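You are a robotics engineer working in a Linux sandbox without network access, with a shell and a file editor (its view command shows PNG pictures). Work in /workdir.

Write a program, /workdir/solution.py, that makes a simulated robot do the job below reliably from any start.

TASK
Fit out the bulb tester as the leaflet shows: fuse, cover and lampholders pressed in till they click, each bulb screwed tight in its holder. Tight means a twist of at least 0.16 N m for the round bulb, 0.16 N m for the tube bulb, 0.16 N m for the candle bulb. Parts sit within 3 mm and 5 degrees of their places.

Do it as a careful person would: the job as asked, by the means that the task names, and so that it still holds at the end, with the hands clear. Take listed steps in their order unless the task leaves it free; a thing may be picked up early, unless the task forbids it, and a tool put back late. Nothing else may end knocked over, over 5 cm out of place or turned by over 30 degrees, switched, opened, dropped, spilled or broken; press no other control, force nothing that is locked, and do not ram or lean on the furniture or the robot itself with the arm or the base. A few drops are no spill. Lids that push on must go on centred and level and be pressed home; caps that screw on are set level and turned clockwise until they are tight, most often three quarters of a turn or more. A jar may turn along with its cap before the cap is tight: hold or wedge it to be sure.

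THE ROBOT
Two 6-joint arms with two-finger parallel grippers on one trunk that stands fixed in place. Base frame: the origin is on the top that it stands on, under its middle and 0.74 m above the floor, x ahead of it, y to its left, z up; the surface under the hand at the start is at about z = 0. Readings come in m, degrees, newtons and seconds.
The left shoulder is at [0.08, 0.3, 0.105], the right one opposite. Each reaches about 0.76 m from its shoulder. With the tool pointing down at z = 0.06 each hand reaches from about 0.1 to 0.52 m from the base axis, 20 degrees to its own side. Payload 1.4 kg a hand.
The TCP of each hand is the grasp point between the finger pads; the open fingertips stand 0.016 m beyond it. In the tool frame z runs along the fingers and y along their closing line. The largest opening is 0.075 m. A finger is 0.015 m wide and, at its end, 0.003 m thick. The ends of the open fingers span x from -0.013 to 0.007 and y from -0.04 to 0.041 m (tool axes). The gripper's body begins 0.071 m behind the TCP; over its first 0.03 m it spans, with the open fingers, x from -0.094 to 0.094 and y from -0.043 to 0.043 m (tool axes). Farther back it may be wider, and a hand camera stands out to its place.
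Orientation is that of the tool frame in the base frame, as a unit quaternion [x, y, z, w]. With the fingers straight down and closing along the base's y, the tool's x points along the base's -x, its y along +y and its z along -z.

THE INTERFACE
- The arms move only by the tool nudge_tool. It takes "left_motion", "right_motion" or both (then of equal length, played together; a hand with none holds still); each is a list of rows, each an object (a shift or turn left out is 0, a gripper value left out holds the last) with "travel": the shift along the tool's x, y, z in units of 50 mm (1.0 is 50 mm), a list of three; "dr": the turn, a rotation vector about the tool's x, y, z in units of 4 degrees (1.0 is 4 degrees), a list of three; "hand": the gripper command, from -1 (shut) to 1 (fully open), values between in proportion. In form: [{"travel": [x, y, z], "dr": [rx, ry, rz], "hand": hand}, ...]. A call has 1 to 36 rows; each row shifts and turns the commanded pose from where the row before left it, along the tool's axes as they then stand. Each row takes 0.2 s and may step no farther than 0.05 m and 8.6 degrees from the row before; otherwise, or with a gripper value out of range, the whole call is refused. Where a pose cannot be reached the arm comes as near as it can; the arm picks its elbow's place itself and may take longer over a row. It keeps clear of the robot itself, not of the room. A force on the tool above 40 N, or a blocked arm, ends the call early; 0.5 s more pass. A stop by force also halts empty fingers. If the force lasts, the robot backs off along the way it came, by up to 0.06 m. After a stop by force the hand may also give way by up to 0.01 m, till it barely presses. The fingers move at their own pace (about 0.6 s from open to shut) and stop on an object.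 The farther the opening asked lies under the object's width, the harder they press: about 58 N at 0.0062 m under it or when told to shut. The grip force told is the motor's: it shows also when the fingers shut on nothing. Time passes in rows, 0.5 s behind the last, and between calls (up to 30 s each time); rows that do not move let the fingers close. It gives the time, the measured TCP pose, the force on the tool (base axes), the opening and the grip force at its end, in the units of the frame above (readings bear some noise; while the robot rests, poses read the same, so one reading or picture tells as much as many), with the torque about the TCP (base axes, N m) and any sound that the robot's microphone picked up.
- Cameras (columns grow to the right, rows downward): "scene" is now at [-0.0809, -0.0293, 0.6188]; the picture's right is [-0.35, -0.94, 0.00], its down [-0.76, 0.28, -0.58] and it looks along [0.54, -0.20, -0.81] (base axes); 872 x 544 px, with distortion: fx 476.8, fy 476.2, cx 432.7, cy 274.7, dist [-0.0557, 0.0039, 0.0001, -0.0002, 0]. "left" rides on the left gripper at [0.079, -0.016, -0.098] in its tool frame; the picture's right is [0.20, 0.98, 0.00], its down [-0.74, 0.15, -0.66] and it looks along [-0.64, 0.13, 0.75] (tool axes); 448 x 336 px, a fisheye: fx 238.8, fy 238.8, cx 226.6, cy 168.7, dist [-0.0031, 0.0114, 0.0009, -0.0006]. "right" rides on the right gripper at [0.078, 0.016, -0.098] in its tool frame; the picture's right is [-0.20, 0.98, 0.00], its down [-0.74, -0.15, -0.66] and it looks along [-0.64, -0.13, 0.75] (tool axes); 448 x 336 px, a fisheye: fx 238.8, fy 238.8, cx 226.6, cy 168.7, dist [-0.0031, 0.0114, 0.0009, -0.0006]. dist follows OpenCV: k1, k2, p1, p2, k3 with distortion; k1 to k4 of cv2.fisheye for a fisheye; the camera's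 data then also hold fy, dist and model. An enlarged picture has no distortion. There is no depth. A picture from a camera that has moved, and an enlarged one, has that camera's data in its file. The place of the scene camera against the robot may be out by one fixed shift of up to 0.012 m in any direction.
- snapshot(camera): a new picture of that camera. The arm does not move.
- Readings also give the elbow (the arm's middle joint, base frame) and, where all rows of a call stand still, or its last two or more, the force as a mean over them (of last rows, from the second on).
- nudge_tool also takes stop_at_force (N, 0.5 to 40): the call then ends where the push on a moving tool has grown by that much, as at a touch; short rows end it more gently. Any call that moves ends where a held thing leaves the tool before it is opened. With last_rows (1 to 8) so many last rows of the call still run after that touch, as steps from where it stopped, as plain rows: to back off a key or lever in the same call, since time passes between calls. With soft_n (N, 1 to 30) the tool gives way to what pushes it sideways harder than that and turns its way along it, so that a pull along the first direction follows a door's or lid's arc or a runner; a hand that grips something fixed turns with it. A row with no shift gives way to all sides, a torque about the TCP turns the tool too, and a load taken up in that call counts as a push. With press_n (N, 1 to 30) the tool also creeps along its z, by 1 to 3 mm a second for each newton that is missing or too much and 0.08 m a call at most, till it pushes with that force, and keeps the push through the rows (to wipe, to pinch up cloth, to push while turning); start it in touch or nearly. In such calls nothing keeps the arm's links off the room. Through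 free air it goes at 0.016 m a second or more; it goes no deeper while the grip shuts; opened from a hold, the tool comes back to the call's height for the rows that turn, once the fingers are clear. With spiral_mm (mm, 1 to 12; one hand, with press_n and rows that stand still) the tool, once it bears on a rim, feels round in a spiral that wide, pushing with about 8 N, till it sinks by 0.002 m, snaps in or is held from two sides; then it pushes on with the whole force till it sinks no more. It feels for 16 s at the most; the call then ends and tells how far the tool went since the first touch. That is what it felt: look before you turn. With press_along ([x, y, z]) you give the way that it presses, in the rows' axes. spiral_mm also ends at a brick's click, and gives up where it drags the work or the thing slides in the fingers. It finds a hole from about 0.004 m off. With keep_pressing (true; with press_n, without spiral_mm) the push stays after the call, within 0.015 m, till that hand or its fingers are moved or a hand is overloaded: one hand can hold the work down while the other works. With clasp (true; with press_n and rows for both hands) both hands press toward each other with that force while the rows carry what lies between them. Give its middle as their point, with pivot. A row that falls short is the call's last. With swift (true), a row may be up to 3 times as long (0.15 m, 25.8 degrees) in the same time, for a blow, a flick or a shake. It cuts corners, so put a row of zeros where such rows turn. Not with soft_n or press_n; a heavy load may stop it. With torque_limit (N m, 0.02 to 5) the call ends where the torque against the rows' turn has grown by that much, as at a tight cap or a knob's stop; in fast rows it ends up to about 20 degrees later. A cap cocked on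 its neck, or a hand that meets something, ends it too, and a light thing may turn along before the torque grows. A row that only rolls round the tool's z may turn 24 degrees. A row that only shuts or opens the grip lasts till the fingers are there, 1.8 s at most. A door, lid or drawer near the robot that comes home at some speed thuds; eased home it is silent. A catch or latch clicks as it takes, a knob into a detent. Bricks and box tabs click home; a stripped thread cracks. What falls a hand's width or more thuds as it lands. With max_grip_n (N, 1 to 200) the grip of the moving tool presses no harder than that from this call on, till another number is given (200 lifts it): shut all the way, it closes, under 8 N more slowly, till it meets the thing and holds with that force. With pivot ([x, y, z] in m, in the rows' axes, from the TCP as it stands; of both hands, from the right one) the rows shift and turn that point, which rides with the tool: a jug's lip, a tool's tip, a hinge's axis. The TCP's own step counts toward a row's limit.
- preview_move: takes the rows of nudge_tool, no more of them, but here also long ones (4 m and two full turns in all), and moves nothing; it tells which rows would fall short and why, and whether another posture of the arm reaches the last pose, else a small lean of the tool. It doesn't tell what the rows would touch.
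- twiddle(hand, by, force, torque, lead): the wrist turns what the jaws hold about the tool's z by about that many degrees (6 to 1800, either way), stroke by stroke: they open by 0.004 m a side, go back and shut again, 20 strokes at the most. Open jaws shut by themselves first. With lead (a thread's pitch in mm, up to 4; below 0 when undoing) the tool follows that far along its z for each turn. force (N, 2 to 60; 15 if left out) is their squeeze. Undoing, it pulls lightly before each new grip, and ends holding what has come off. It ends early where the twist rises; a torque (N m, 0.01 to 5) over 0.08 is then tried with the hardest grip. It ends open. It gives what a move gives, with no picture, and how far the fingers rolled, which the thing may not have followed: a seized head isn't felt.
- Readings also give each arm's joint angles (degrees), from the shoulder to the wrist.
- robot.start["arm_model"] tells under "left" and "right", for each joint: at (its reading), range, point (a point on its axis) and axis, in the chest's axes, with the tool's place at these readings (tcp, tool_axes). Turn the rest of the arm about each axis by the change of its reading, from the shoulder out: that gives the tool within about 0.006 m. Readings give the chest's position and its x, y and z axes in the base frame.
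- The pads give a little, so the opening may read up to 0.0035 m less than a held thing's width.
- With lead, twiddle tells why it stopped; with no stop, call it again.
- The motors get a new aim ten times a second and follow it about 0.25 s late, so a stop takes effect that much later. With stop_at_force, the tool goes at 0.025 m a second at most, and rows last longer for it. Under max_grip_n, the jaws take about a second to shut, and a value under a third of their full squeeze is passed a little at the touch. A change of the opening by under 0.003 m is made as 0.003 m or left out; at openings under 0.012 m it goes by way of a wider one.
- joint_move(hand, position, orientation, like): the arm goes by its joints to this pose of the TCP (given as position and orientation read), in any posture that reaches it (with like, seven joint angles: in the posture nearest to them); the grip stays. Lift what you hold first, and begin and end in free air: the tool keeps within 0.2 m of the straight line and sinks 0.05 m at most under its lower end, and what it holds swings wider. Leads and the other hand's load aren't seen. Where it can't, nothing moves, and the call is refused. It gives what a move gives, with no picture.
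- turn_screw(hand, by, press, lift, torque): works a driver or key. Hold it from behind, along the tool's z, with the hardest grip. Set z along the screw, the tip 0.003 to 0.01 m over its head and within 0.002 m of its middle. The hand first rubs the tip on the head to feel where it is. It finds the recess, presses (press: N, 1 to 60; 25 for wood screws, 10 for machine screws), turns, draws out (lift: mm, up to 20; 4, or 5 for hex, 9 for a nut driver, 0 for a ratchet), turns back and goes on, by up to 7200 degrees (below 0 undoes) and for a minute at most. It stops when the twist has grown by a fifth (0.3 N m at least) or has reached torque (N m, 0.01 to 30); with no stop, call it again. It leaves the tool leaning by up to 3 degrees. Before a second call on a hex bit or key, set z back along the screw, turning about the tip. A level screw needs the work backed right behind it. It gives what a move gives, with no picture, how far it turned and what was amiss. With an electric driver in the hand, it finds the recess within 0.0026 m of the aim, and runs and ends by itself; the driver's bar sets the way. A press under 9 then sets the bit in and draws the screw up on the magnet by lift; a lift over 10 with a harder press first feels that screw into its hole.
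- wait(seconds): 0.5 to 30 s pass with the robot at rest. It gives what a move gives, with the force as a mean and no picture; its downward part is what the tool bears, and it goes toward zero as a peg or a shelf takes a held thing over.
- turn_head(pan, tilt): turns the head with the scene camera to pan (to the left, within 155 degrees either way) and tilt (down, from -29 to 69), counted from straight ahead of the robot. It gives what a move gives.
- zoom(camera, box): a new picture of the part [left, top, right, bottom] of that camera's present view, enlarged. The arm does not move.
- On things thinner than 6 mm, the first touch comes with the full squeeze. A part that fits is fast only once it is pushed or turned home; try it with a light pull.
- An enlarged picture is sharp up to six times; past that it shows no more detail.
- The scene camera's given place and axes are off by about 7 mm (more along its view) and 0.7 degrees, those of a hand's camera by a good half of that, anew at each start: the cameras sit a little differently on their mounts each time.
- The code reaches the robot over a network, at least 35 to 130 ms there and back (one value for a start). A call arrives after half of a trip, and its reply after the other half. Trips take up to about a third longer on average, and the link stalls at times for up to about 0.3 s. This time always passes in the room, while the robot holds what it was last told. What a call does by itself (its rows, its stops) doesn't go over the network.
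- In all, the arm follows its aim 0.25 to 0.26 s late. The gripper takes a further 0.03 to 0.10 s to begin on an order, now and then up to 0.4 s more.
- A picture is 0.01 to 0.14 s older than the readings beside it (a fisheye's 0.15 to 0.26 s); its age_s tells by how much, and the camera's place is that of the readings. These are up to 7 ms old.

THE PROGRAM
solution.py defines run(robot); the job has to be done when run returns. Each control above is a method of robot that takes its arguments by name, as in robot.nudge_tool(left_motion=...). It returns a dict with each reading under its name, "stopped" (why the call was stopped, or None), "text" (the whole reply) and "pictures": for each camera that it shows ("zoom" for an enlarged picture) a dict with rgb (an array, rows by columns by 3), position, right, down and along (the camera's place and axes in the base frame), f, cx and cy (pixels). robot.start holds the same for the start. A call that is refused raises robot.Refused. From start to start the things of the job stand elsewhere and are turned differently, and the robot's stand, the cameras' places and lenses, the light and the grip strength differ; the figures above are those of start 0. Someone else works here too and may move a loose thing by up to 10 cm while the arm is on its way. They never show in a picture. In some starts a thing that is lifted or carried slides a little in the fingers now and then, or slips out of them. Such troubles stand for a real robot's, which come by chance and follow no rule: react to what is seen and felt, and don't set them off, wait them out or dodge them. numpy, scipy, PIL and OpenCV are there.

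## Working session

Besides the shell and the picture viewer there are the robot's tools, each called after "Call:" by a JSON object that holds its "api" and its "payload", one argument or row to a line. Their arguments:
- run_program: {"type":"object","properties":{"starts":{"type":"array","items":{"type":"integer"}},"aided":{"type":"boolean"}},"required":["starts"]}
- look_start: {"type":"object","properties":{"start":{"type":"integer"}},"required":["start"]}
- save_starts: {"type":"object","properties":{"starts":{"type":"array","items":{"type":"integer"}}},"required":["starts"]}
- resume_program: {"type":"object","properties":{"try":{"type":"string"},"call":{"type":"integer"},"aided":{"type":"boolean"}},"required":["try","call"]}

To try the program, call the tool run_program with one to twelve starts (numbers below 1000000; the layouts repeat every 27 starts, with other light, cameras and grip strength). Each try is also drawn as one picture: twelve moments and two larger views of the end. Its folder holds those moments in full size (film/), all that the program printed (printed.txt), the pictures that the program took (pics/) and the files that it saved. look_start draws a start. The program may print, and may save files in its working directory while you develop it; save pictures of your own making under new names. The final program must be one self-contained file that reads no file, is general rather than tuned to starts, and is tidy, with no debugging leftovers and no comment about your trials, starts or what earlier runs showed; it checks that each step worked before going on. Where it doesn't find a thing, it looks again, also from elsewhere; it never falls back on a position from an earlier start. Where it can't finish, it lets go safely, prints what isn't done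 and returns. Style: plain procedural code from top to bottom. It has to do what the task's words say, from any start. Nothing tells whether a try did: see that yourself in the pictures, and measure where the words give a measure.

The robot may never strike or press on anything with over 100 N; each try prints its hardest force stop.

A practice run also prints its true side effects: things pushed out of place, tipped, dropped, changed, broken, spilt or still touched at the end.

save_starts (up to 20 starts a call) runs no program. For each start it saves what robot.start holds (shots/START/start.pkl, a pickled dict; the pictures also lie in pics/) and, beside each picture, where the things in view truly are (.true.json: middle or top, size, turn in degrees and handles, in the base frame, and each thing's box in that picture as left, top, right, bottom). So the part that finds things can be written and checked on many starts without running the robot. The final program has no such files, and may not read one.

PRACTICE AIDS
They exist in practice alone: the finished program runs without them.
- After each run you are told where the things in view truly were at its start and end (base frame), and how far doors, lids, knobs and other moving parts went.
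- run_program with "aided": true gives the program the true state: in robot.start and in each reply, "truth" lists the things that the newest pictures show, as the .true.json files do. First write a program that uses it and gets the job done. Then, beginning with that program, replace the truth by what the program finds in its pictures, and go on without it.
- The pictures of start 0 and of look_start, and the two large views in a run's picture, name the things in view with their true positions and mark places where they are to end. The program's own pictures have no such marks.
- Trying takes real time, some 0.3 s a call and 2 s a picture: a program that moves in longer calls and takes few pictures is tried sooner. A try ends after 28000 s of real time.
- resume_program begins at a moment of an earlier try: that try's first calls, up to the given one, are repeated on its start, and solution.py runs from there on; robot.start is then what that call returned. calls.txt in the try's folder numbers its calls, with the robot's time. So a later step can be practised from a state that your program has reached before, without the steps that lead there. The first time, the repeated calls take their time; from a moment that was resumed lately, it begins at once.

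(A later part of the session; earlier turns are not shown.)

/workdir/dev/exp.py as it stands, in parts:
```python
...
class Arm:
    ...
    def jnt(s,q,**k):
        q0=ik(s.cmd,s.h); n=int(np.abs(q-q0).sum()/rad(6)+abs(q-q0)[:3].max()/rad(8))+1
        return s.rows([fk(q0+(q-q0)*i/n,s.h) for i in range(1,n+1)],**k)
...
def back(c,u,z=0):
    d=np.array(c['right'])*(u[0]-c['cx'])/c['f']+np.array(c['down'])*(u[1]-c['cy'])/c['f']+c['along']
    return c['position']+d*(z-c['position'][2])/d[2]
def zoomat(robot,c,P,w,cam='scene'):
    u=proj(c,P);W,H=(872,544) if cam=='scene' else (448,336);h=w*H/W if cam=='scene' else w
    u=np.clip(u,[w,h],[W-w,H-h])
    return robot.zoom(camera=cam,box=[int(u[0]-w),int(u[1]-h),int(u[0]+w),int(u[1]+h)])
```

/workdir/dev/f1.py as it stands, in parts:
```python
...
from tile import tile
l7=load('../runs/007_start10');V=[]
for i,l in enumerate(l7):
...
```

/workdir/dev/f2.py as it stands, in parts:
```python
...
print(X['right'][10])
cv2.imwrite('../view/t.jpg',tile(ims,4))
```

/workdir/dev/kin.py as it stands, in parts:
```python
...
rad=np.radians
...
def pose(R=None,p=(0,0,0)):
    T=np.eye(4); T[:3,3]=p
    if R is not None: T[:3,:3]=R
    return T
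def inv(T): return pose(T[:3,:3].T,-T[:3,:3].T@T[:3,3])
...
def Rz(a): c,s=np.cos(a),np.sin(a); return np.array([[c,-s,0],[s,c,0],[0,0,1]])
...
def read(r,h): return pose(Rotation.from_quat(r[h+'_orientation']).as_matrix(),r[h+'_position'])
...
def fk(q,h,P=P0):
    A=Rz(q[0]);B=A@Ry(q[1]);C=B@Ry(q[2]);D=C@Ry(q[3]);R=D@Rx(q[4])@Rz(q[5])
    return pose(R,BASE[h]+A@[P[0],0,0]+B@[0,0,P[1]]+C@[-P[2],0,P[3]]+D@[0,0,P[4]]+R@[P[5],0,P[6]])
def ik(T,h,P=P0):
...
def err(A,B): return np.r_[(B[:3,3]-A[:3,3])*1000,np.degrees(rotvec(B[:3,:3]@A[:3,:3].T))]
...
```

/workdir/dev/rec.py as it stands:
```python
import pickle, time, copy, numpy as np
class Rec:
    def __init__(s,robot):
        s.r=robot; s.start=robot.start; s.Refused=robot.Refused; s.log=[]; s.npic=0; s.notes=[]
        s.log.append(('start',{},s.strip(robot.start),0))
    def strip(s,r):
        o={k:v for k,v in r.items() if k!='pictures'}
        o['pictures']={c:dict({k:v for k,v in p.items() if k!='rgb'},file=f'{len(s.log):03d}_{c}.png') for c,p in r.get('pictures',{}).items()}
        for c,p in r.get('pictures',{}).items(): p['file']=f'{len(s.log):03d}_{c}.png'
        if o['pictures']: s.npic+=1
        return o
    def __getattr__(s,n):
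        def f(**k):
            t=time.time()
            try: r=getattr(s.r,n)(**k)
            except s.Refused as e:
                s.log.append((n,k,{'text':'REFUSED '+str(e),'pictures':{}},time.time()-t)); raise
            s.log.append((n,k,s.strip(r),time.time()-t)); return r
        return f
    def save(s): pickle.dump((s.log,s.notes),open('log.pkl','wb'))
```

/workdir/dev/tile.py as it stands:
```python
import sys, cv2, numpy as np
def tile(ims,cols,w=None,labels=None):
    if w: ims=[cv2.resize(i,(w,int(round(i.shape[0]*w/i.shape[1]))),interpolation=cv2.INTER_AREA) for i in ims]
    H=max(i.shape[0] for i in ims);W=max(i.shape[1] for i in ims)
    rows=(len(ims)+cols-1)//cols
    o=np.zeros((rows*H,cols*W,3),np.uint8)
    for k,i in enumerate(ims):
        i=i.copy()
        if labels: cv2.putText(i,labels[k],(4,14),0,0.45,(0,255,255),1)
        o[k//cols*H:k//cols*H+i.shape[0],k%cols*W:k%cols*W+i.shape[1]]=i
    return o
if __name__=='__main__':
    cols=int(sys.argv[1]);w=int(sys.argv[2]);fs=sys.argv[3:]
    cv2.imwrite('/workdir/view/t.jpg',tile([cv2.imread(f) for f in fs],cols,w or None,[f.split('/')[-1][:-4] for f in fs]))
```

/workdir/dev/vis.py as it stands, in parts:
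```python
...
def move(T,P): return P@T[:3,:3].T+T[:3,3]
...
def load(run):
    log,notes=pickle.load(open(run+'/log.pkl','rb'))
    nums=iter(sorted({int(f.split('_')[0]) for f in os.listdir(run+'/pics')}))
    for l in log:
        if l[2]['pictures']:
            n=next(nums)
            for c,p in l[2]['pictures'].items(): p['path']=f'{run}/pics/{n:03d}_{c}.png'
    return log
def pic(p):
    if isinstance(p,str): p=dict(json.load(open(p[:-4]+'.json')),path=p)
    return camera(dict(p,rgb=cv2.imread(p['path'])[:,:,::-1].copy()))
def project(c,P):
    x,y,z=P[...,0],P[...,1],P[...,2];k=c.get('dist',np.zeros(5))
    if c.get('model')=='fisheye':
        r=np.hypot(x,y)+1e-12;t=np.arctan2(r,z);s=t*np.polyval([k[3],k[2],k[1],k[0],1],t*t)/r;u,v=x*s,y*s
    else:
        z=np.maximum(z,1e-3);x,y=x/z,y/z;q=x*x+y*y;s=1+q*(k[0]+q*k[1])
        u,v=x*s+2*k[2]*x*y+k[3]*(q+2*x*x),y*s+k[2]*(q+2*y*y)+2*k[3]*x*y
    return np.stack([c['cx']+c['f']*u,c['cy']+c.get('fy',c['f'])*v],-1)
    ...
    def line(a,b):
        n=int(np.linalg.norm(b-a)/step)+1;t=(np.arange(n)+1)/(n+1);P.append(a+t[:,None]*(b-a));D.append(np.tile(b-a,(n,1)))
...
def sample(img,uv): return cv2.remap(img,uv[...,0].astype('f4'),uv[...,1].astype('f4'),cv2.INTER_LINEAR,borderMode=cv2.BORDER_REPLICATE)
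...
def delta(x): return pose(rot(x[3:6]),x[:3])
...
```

View /workdir/view/t.jpg

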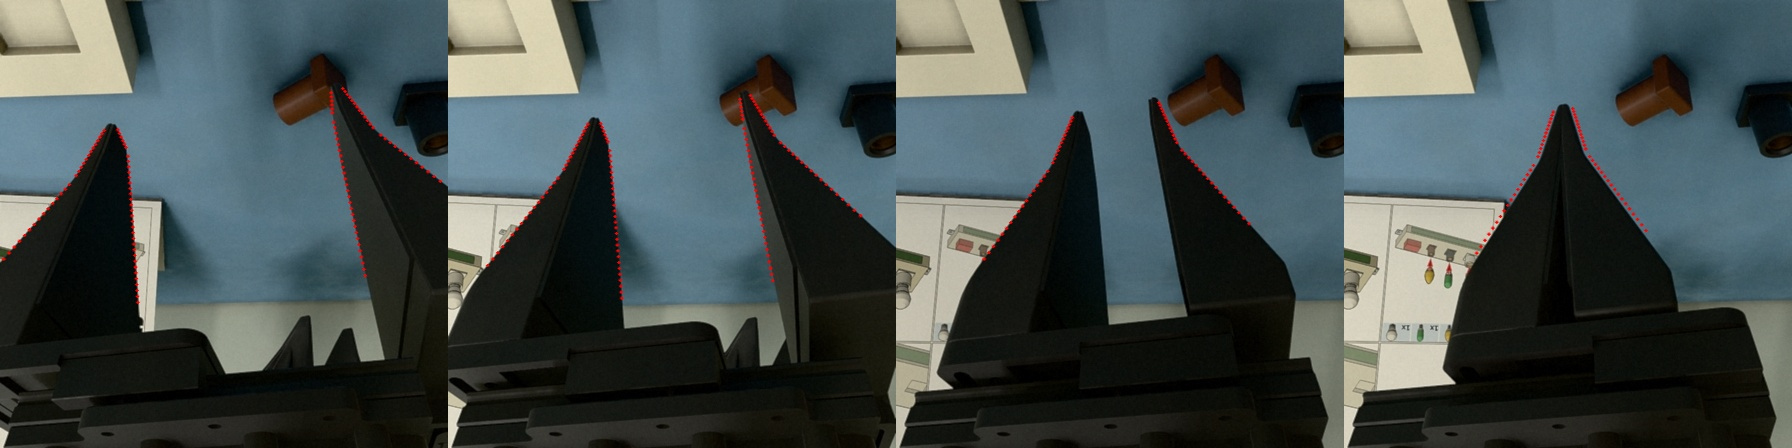

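```bash
cd /workdir/dev
cat > g10.py <<'E'
exec(open('g4.py').read().split('def test')[0])
Mt=pose(None,[.00483,.00383,-.00829])@M;T0=pose(Rz(rad(-45)),[.389,-.198,0]);Tt=pose(Rz(rad(-45)),[.385,-.1853,.0005])
def test(name,sig):
    sig=np.concatenate(sig)+1e-9
    def model(x):
        W=Tt@delta(x[18:24])@np.diag([1+x[31]]*3+[1])@inv(T0)
        return np.array([err(fk(q+x[:6]+g*x[6:12],h,P+x[24:31])@delta(x[12:18]),pose((W@T)[:3,:3]/(1+x[31]),(W@T)[:3,3])@inv(Mt)) for q,g,T in zip(Q,G,Ts)])
    r=least_squares(lambda x:np.r_[(model(x*sig)*[1,1,1,3,3,3]).ravel()*2,x],sig*0,loss='soft_l1');x=r.x*sig;e=model(x)
    print(name,'med',np.median(abs(e),0)*1.48,r.cost);print('  off',np.degrees(x[:12]),'\n  mount',x[12:18]*1000,'W',x[18:24]*1000,'links',x[24:]*1000)
o=lambda v,n:np.ones(n)*v
test('off',[o(.05,6),o(0,6),o(.0005,3),o(.005,3),o(.0005,3),o(0,2),[.005],o(0,8)])
test('+g',[o(.05,6),o(.01,6),o(.0005,3),o(.005,3),o(.0005,3),o(0,2),[.005],o(0,8)])
test('+g+tilt',[o(.05,6),o(.01,6),o(.0005,3),o(.005,3),o(.0005,3),o(0.01,2),[.005],o(0,8)])
test('+g+xy',[o(.05,6),o(.01,6),o(.0005,3),o(.005,3),o(.005,3),o(0,2),[.005],o(0,8)])
test('+g+scale',[o(.05,6),o(.01,6),o(.0005,3),o(.005,3),o(.0005,3),o(0,2),[.005],o(0,7),[.01]])
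test('+g+links',[o(.05,6),o(.01,6),o(.0005,3),o(.005,3),o(.0005,3),o(0,2),[.005],o(0.002,7),[.01]])
E
python3 g10.py | tail -n +8
cat > ../solution.py <<'E'
import sys,os; sys.path.insert(0,'/workdir/dev')
from exp import *
def run(robot):
    robot=Rec(robot)
    try: main(robot)
    finally: robot.save()
def main(robot):
    A=Arm(robot,'right');B=Arm(robot,'left')
    for a in (A,B):
        q=ik(a.cmd,a.h);a.jnt(np.r_[q[0],rad([-35,135,70,0,0])])
    B.jnt(rad([80,-35,135,70,0,0]))
    robot.turn_head(pan=-25,tilt=58)
    for q in ([-100,-35,135,70,0,0],[-140,20,90,60,0,0]):
        A.jnt(rad(q));r=robot.snapshot(camera='scene');c=r['pictures']['scene']
    for t in r['truth']:
        if t['name']!='leaflet': zoomat(robot,c,t['centre'],80 if 'block' in t['name'] else 55)
E
```

```text
off med [0.58 0.79 0.55 0.21 0.14 0.18] 168.23652337858692
  off [ 1.2  -0.05  0.71 -2.88  2.88  5.42 -0.   -0.    0.    0.    0.   -0.  ] 
  mount [  0.24   0.46  -1.15   3.16 -10.6   -1.08] W [ 0.62  6.13  0.89  0.   -0.   11.04] links [-0.  0. -0. -0.  0. -0. -0.  0.]
+g med [0.45 0.75 0.47 0.22 0.14 0.16] 147.54543671828893
  off [ 1.19 -0.34  1.52 -2.77  2.86  5.43  0.    0.03 -0.19  0.87  0.13  0.18] 
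  mount [ 0.22  0.49 -0.58  3.89 -9.73 -1.12] W [ 0.6   5.84  1.18  0.   -0.   10.48] links [ 0. -0. -0. -0.  0.  0. -0.  0.]
+g+tilt med [0.48 0.72 0.24 0.15 0.14 0.17] 122.57168793299803
  off [ 0.85  0.02 -0.38 -2.    2.62  5.56 -0.    0.08  0.07  0.84  0.86  0.32] 
  mount [ 0.39  0.41 -0.28  2.51 -8.52 -0.98] W [ 0.42  4.03 -0.26 -9.99 11.82  2.92] links [-0.  0.  0. -0.  0. -0.  0.  0.]
+g+xy med [0.42 0.8  0.41 0.2  0.15 0.16] 131.31225410243414
  off [ 0.65 -0.26  1.06 -2.25  2.87  5.48 -0.    0.02 -0.21  0.85  0.    0.17] 
  mount [ 0.25  0.55 -0.8   3.64 -9.94 -1.22] W [ 3.69  4.74  3.67  0.   -0.    0.26] links [-0. -0.  0. -0. -0.  0.  0.  0.]
+g+scale med [0.41 0.8  0.41 0.22 0.12 0.16] 145.37298686884256
  off [ 1.16 -0.47  1.84 -2.77  2.86  5.37  0.    0.03 -0.23  0.88  0.12  0.17] 
  mount [-0.33  0.28 -0.2   3.78 -9.85 -0.66] W [ 0.61  5.18  1.75  0.    0.   10.59] links [-0.    0.    0.   -0.   -0.   -0.    0.   -3.92]
+g+links med [0.45 0.78 0.36 0.23 0.15 0.16] 133.05929805478524
  off [ 0.83 -0.61  0.96 -2.66  2.85  5.27 -0.    0.06 -0.07  1.02 -0.07  0.15] 
  mount [ -0.08   0.09  -0.09   3.6  -10.18   0.04] W [ 0.23  0.19  0.61 -0.    0.    5.84] links [ -2.56  -3.12  -0.62  -1.28   2.53  -1.6   -1.86 -15.16]
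```

Call:
{"api": "run_program", "payload": {
  "starts": [2,8,9],
  "aided": true
}}

```text
start 2: the program ran to its end; ended at 28 s after 16 calls; force stops 0; side effects: none; picture: runs/008_start2/film.png
truly, at the start (base frame, m): white lampholder middle [0.296, 0.077, 0.022], turned -129.0 degrees; round bulb middle [0.164, -0.235, 0.019], turned -160.0 degrees; black lampholder middle [0.201, 0.109, 0.022], turned 10.0 degrees; tube bulb middle [0.24, -0.197, 0.014], turned -120.0 degrees; brown lampholder middle [0.108, 0.045, 0.015], turned -94.0 degrees; candle bulb middle [0.457, -0.559, 0.017], turned -74.0 degrees; cartridge fuse middle [0.342, -0.291, 0.005], turned -23.0 degrees; fuse cover middle [0.35, -0.008, 0.014], turned -5.0 degrees; fuse cradle middle [0.495, -0.325, 0.012], turned -45.0 degrees; bulb block middle [0.438, -0.396, 0.012], turned -45.0 degrees; leaflet middle [0.562, 0.085, 0.133], turned -57.0 degrees
truly, at the end (base frame, m): white lampholder middle [0.296, 0.077, 0.022], turned -129.0 degrees; round bulb middle [0.164, -0.235, 0.019], turned -160.0 degrees; black lampholder middle [0.201, 0.109, 0.022], turned 10.0 degrees; tube bulb middle [0.24, -0.197, 0.014], turned -120.0 degrees; brown lampholder middle [0.108, 0.045, 0.015], turned -94.0 degrees; candle bulb middle [0.457, -0.559, 0.017], turned -74.0 degrees; cartridge fuse middle [0.342, -0.291, 0.005], turned -23.0 degrees; fuse cover middle [0.35, -0.008, 0.014], turned -5.0 degrees; leaflet middle [0.562, 0.085, 0.133], turned -57.0 degrees
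force: [-0.2, 0.3, 0.6]
right_wrist_torque: [0.02, 0.02, -0.01]
right_gripper_width: 0.075
right_finger_force: 0.0
right_joint angles: [0.2, -32.3, 0.0, 132.1, 70.7, 89.8, -0.1]
right_elbow: [-0.0609, -0.3001, 0.3278]
right hand out of reach, approached as far as the arm can: row 31 (row 31: the arm would meet the robot's body; short by 0.008 m and 0.0 degrees)
right joints allow a turn about the tool's z of: [100.0, 0.0]
chest position: [-0.0, -0.0001, 0.1049]
chest axes: [[1.0, 0.0, 0.0], [0.0, 1.0, 0.0], [0.0, 0.0, 1.0]]
head pan, tilt: [-12.2, 68.5]
time_s: 11.4
left_position: [0.1855, 0.2979, 0.0995]
left_orientation: [0.002, 0.997, -0.001, 0.078]
left_force: [1.9, 0.3, 1.3]
left_wrist_torque: [-0.01, 0.05, -0.01]
left_gripper_width: 0.075
left_finger_force: 0.1
left_joint angles: [0.8, -32.1, 0.0, 132.4, 70.7, 90.0, 0.6]
left_elbow: [-0.0598, 0.3021, 0.3291]
left hand out of reach, approached as far as the arm can: row 20 (row 20: the arm would meet the robot's body; short by 0.007 m and 1.0 degrees)
right_position: [0.1866, -0.2991, 0.1011]
right_orientation: [-0.003, 0.997, 0.002, 0.082]
right_force: [0.8, -0.4, 0.2]
right_wrist_torque: [0.03, 0.0, -0.01]
right_gripper_width: 0.075
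right_finger_force: 0.1
right_joint angles: [0.2, -32.3, 0.0, 132.1, 70.7, 89.8, -0.1]
right_elbow: [-0.0609, -0.3001, 0.3278]
left joints allow a turn about the tool's z of: [0.0, -100.0]
chest position: [-0.0, -0.0001, 0.1049]
chest axes: [[1.0, 0.0, 0.0], [0.0, 1.0, 0.0], [0.0, 0.0, 1.0]]
head pan, tilt: [-12.2, 68.5]
time_s: 12.3
left_position: [0.1854, 0.3009, 0.0993]
left_orientation: [-0.009, 0.997, 0.001, 0.081]
left_force: [-1.8, -0.2, -2.2]
left_wrist_torque: [0.02, -0.04, 0.01]
left_gripper_width: 0.075
left_finger_force: 0.1
left_joint angles: [-0.4, -32.4, 0.0, 132.6, 70.5, 90.1, 0.6]
left_elbow: [-0.0621, 0.299, 0.328]
left hand out of reach, approached as far as the arm can: row 1 (row 1: the arm would meet the robot's body; short by 0.004 m and 2.0 degrees)
right_position: [0.1866, -0.299, 0.1011]
right_orientation: [-0.003, 0.997, 0.002, 0.082]
right_force: [0.1, 0.9, 0.9]
right_wrist_torque: [0.0, 0.03, 0.02]
right_gripper_width: 0.075
right_finger_force: 0.0
right_joint angles: [0.2, -32.3, 0.0, 132.1, 70.7, 89.8, -0.1]
right_elbow: [-0.0609, -0.3001, 0.3278]
left joints allow a turn about the tool's z of: [0.0, -100.0]
chest position: [-0.0, -0.0001, 0.1049]
chest axes: [[1.0, 0.0, 0.0], [0.0, 1.0, 0.0], [0.0, 0.0, 1.0]]
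head pan, tilt: [-12.2, 68.5]

start 8: the program ran to its end; ended at 25 s after 18 calls; force stops 0; side effects: none; picture: runs/008_start8/film.png
truly, at the start (base frame, m): white lampholder middle [0.339, -0.226, 0.022], turned -58.0 degrees; round bulb middle [0.225, -0.36, 0.019], turned 173.0 degrees; black lampholder middle [0.161, -0.044, 0.022], turned 178.0 degrees; tube bulb middle [0.475, -0.523, 0.014], turned -76.0 degrees; brown lampholder middle [0.233, 0.141, 0.015], turned 65.0 degrees; candle bulb middle [0.17, -0.21, 0.017], turned 154.0 degrees; cartridge fuse middle [0.348, -0.307, 0.005], turned -63.0 degrees; fuse cover middle [0.197, -0.109, 0.014], turned 59.0 degrees; bulb block middle [0.509, -0.396, 0.012], turned -45.0 degrees; fuse cradle middle [0.566, -0.325, 0.012], turned -45.0 degrees; leaflet middle [0.608, -0.019, 0.133], turned -50.0 degrees
truly, at the end (base frame, m): white lampholder middle [0.339, -0.226, 0.022], turned -58.0 degrees; round bulb middle [0.225, -0.36, 0.019], turned 173.0 degrees; black lampholder middle [0.161, -0.044, 0.022], turned 178.0 degrees; tube bulb middle [0.475, -0.523, 0.014], turned -76.0 degrees; brown lampholder middle [0.233, 0.141, 0.015], turned 65.0 degrees; candle bulb middle [0.17, -0.21, 0.017], turned 154.0 degrees; cartridge fuse middle [0.348, -0.307, 0.005], turned -63.0 degrees; fuse cover middle [0.197, -0.109, 0.014], turned 59.0 degrees; bulb block middle [0.509, -0.396, 0.012], turned -45.0 degrees; fuse cradle middle [0.566, -0.325, 0.012], turned -45.0 degrees
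: the arm would meet the robot's body; short by 0.008 m and 0.0 degrees)
right_position: [0.1851, -0.299, 0.101]
right_orientation: [-0.005, 0.997, 0.001, 0.08]
right_force: [0.1, -0.3, 0.1]
right_wrist_torque: [0.03, 0.0, 0.02]
right_gripper_width: 0.075
right_finger_force: 0.1
right_joint angles: [0.5, -32.4, 0.0, 132.2, 71.0, 90.0, -0.1]
right_elbow: [-0.062, -0.301, 0.3279]
left joints allow a turn about the tool's z of: [0.0, -100.0]
chest position: [0.0, -0.0001, 0.1051]
chest axes: [[1.0, 0.0, 0.0], [0.0, 1.0, 0.0], [0.0, 0.0, 1.0]]
head pan, tilt: [-24.6, 54.2]
time_s: 14.7
left_position: [0.1847, 0.3177, 0.1005]
left_orientation: [-0.076, 0.993, 0.006, 0.085]
left_force: [0.9, 0.0, 2.8]
left_wrist_torque: [0.01, 0.34, 0.08]
left_gripper_width: 0.075
left_finger_force: 0.1
left_joint angles: [-8.2, -32.8, 0.0, 132.5, 70.5, 90.0, 0.5]
left_elbow: [-0.0619, 0.283, 0.327]
left hand out of reach, approached as far as the arm can: row 4 (row 4: the arm would meet the robot's body; short by 0.007 m and 3.0 degrees)
right_position: [0.1851, -0.299, 0.101]
right_orientation: [-0.005, 0.997, 0.001, 0.08]
right_force: [0.7, 0.6, 1.6]
right_wrist_torque: [0.02, -0.01, 0.01]
right_gripper_width: 0.075
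right_finger_force: 0.0
right_joint angles: [0.5, -32.4, 0.0, 132.2, 71.0, 90.0, -0.1]
right_elbow: [-0.062, -0.301, 0.3279]
left joints allow a turn about the tool's z of: [0.0, -100.0]
chest position: [0.0, -0.0001, 0.1051]
chest axes: [[1.0, 0.0, 0.0], [0.0, 1.0, 0.0], [0.0, 0.0, 1.0]]
head pan, tilt: [-24.6, 54.2]
time_s: 16.6
left_position: [0.1847, 0.3177, 0.1005]
left_orientation: [-0.076, 0.993, 0.006, 0.085]
left_force: [2.1, -1.1, 2.4]
left_wrist_torque: [0.01, 0.31, 0.08]
left_gripper_width: 0.075
left_finger_force: 0.1
left_joint angles: [-8.2, -32.8, 0.0, 132.5, 70.5, 90.0, 0.5]
left_elbow: [-0.0619, 0.283, 0.327]
right_position: [0.1851, -0.299, 0.101]
right_orientation: [-0.005, 0.997, 0.001, 0.08]
right_force: [-0.1, 1.0, 0.8]
right_wrist_torque: [-0.01, 0.04, 0.0]
right_gripper_width: 0.075
right_finger_force: 0.1
right_joint angles: [0.5, -32.4, 0.0, 132.2, 71.0, 90.0, -0.1]
right_elbow: [-0.062, -0.301, 0.3279]
right hand out of reach, approached as far as the arm can: row 1 (row 1: the arm would meet the robot's body; short by 0.007 m and 3.0 degrees)
right joints allow a turn about the tool's z of: [100.0, 0.0]
chest position: [0.0, -0.0001, 0.1051]
chest axes: [[1.0, 0.0, 0.0], [0.0, 1.0, 0.0], [0.0, 0.0, 1.0]]
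head pan, tilt: [-25.0, 58.1]

start 9: the program ran to its end; ended at 35 s after 17 calls; force stops 0; side effects: none; picture: runs/008_start9/film.png
truly, at the start (base frame, m): white lampholder middle [0.17, -0.234, 0.022], turned -133.0 degrees; round bulb middle [0.221, -0.759, 0.019], turned -97.0 degrees; black lampholder middle [0.206, -0.102, 0.022], turned 50.0 degrees; tube bulb middle [0.162, -0.36, 0.014], turned -148.0 degrees; brown lampholder middle [0.365, 0.169, 0.015], turned -46.0 degrees; candle bulb middle [0.247, -0.22, 0.017], turned -111.0 degrees; fuse cover middle [0.486, -0.148, 0.014], turned -8.0 degrees; leaflet middle [0.528, -0.406, 0.133], turned -90.0 degrees; fuse cradle middle [0.375, -0.537, 0.012], turned -67.0 degrees; bulb block middle [0.23, -0.59, 0.012], turned -90.0 degrees
truly, at the end (base frame, m): white lampholder middle [0.17, -0.234, 0.022], turned -133.0 degrees; round bulb middle [0.221, -0.759, 0.019], turned -97.0 degrees; black lampholder middle [0.206, -0.102, 0.022], turned 50.0 degrees; tube bulb middle [0.162, -0.36, 0.014], turned -148.0 degrees; brown lampholder middle [0.365, 0.169, 0.015], turned -46.0 degrees; candle bulb middle [0.247, -0.22, 0.017], turned -111.0 degrees; cartridge fuse middle [0.356, -0.497, 0.005], turned 8.0 degrees; fuse cover middle [0.486, -0.148, 0.014], turned -8.0 degrees; bulb block middle [0.23, -0.59, 0.012], turned -90.0 degrees
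right_force: [0.5, -0.3, 1.0]
right_wrist_torque: [-0.01, 0.03, 0.01]
right_gripper_width: 0.075
right_finger_force: 0.0
right_joint angles: [0.1, -32.2, 0.0, 132.3, 70.7, 89.9, -0.4]
right_elbow: [-0.0611, -0.2998, 0.3281]
right hand out of reach, approached as far as the arm can: row 31 (row 31: the arm would meet the robot's body; short by 0.008 m and 0.0 degrees)
right joints allow a turn about the tool's z of: [100.0, 0.0]
chest position: [0.0002, 0.0001, 0.105]
chest axes: [[1.0, 0.0, 0.0], [0.0, 1.0, 0.0], [0.0, 0.0, 1.0]]
head pan, tilt: [-21.9, 50.9]
time_s: 13.1
left_position: [0.1878, 0.2995, 0.1002]
left_orientation: [0.003, 0.997, -0.002, 0.081]
left_force: [2.1, 0.2, 2.4]
left_wrist_torque: [0.01, 0.08, 0.01]
left_gripper_width: 0.075
left_finger_force: 0.1
left_joint angles: [0.0, -31.9, 0.0, 132.1, 70.5, 89.8, -0.3]
left_elbow: [-0.0599, 0.3, 0.329]
left hand out of reach, approached as far as the arm can: row 28 (row 28: the arm would meet the robot's body; short by 0.003 m and 0.0 degrees)
right_position: [0.1863, -0.2997, 0.1005]
right_orientation: [-0.004, 0.997, 0.0, 0.08]
right_force: [0.6, -0.6, -0.5]
right_wrist_torque: [-0.03, 0.02, 0.01]
right_gripper_width: 0.075
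right_finger_force: 0.0
right_joint angles: [0.1, -32.2, 0.0, 132.3, 70.7, 89.9, -0.4]
right_elbow: [-0.0611, -0.2998, 0.3281]
left joints allow a turn about the tool's z of: [0.0, -100.0]
chest position: [0.0002, 0.0001, 0.105]
chest axes: [[1.0, 0.0, 0.0], [0.0, 1.0, 0.0], [0.0, 0.0, 1.0]]
head pan, tilt: [-21.9, 50.9]
time_s: 26.0
left_position: [0.0922, 0.4187, 0.1004]
left_orientation: [-0.637, 0.765, 0.06, 0.069]
left_force: [0.1, 1.2, 0.6]
left_wrist_torque: [-0.02, 0.0, -0.03]
left_gripper_width: 0.075
left_finger_force: 0.0
left_joint angles: [-75.0, -34.3, 0.0, 133.1, 70.7, 91.1, 4.4]
left_elbow: [0.0271, 0.1758, 0.3231]
right_position: [0.0686, -0.4199, 0.0994]
right_orientation: [0.701, 0.708, -0.065, 0.061]
right_force: [0.4, 0.6, -0.1]
right_wrist_torque: [0.0, -0.01, 0.01]
right_gripper_width: 0.075
right_finger_force: 0.1
right_joint angles: [-85.8, -34.7, 0.0, 133.5, 71.0, 91.0, 3.6]
right_elbow: [0.05, -0.1701, 0.322]
right hand out of reach, approached as far as the arm can: row 28 (row 28: the arm would meet the robot's body; short by 0.005 m and 3.0 degrees)
right joints allow a turn about the tool's z of: [60.0, 0.0]
chest position: [0.0002, 0.0001, 0.105]
chest axes: [[1.0, 0.0, 0.0], [0.0, 1.0, 0.0], [0.0, 0.0, 1.0]]
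head pan, tilt: [-25.1, 58.1]
```

```bash
cd /workdir/dev
cat > p1.py <<'E'
from vis import *
from tile import tile
ims=[]
for run,n,lift in (('008_start2','round bulb',11),('008_start2','tube bulb',0),('008_start8','candle bulb',8),('008_start2','brown lampholder',-4),('008_start8','cartridge fuse',0)):
    l=load('../runs/'+run);k=max(i for i,e in enumerate(l) if e[0]=='snapshot');tr=[t for t in l[k][2]['truth'] if t['name']!='leaflet'];j=[t['name'] for t in tr].index(n);t=tr[j];c=pic(l[k+1+j][2]['pictures']['zoom'])
    I=cv2.GaussianBlur(c['rgb'],(0,0),1.5).astype('f4');m=((I[...,2]<I[...,0]*1.2)|(I[...,1]>I[...,2])).astype('u1');_,lab,st,ce=cv2.connectedComponentsWithStats(m)
    u=project(c,move(inv(c['T']),np.array(t['centre'])));j=1+np.argmin(np.linalg.norm(ce[1:]-u,axis=1)+1e4*(st[1:,4]<2000));p=np.argwhere(lab==j)[:,::-1];mu=p.mean(0);a=np.linalg.svd(p-mu,full_matrices=False)[2][0]
    s=(p-mu)@a;mu=mu+a*(s.max()+s.min())/2
    if s.max()>-s.min():a=-a
    if 'brown' in n:a=-a
    from exp import back
    z=t['centre'][2];C=back(c,mu,z);E=back(c,mu+a*100,z);E=back(c,mu+a*100,z+np.linalg.norm(E-C)*np.sin(rad(lift)));ax=(E-C)/np.linalg.norm(E-C);v=C-c['T'][:3,3];v/=np.linalg.norm(v);y=np.cross(ax,v);y/=np.linalg.norm(y);print(n,'obliq',np.degrees(np.arcsin(ax@v)))
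    g=np.mgrid[-27:27:.125,-55:55:.125]/1000;P=C+g[0][...,None]*y+g[1][...,None]*ax;im=sample(c['rgb'],project(c,move(inv(c['T']),P)))[...,::-1].copy();o=im.copy()
    for k in range(-25,26,5):cv2.line(im,(0,int((k+27)*8)),(880,int((k+27)*8)),(0,255,255),1)
    for k in range(-50,51,5):cv2.line(im,(int((k+55)*8),0),(int((k+55)*8),550),(0,255,255),1)
    im=cv2.addWeighted(im,.3,o,.7,0)
    for k in range(-50,51,10):cv2.putText(im,str(k),(int((k+55)*8),10),0,.4,(0,0,255));cv2.putText(im,str(k),(0,int((k+27)*8)),0,.4,(0,0,255))
    ims.append(im);pickle.dump((c,pose(np.array([np.cross(y,ax),y,ax]).T,C)),open('p1_'+n[:4]+'.pkl','wb'))
cv2.imwrite('../view/t.jpg',tile(ims,2))
E
python3 p1.py
```

```text
round bulb obliq 16.59422122642361
tube bulb obliq 31.447285638774346
candle bulb obliq 6.805715162535638
brown lampholder obliq -6.579970780815256
cartridge fuse obliq -33.54573788974689
```

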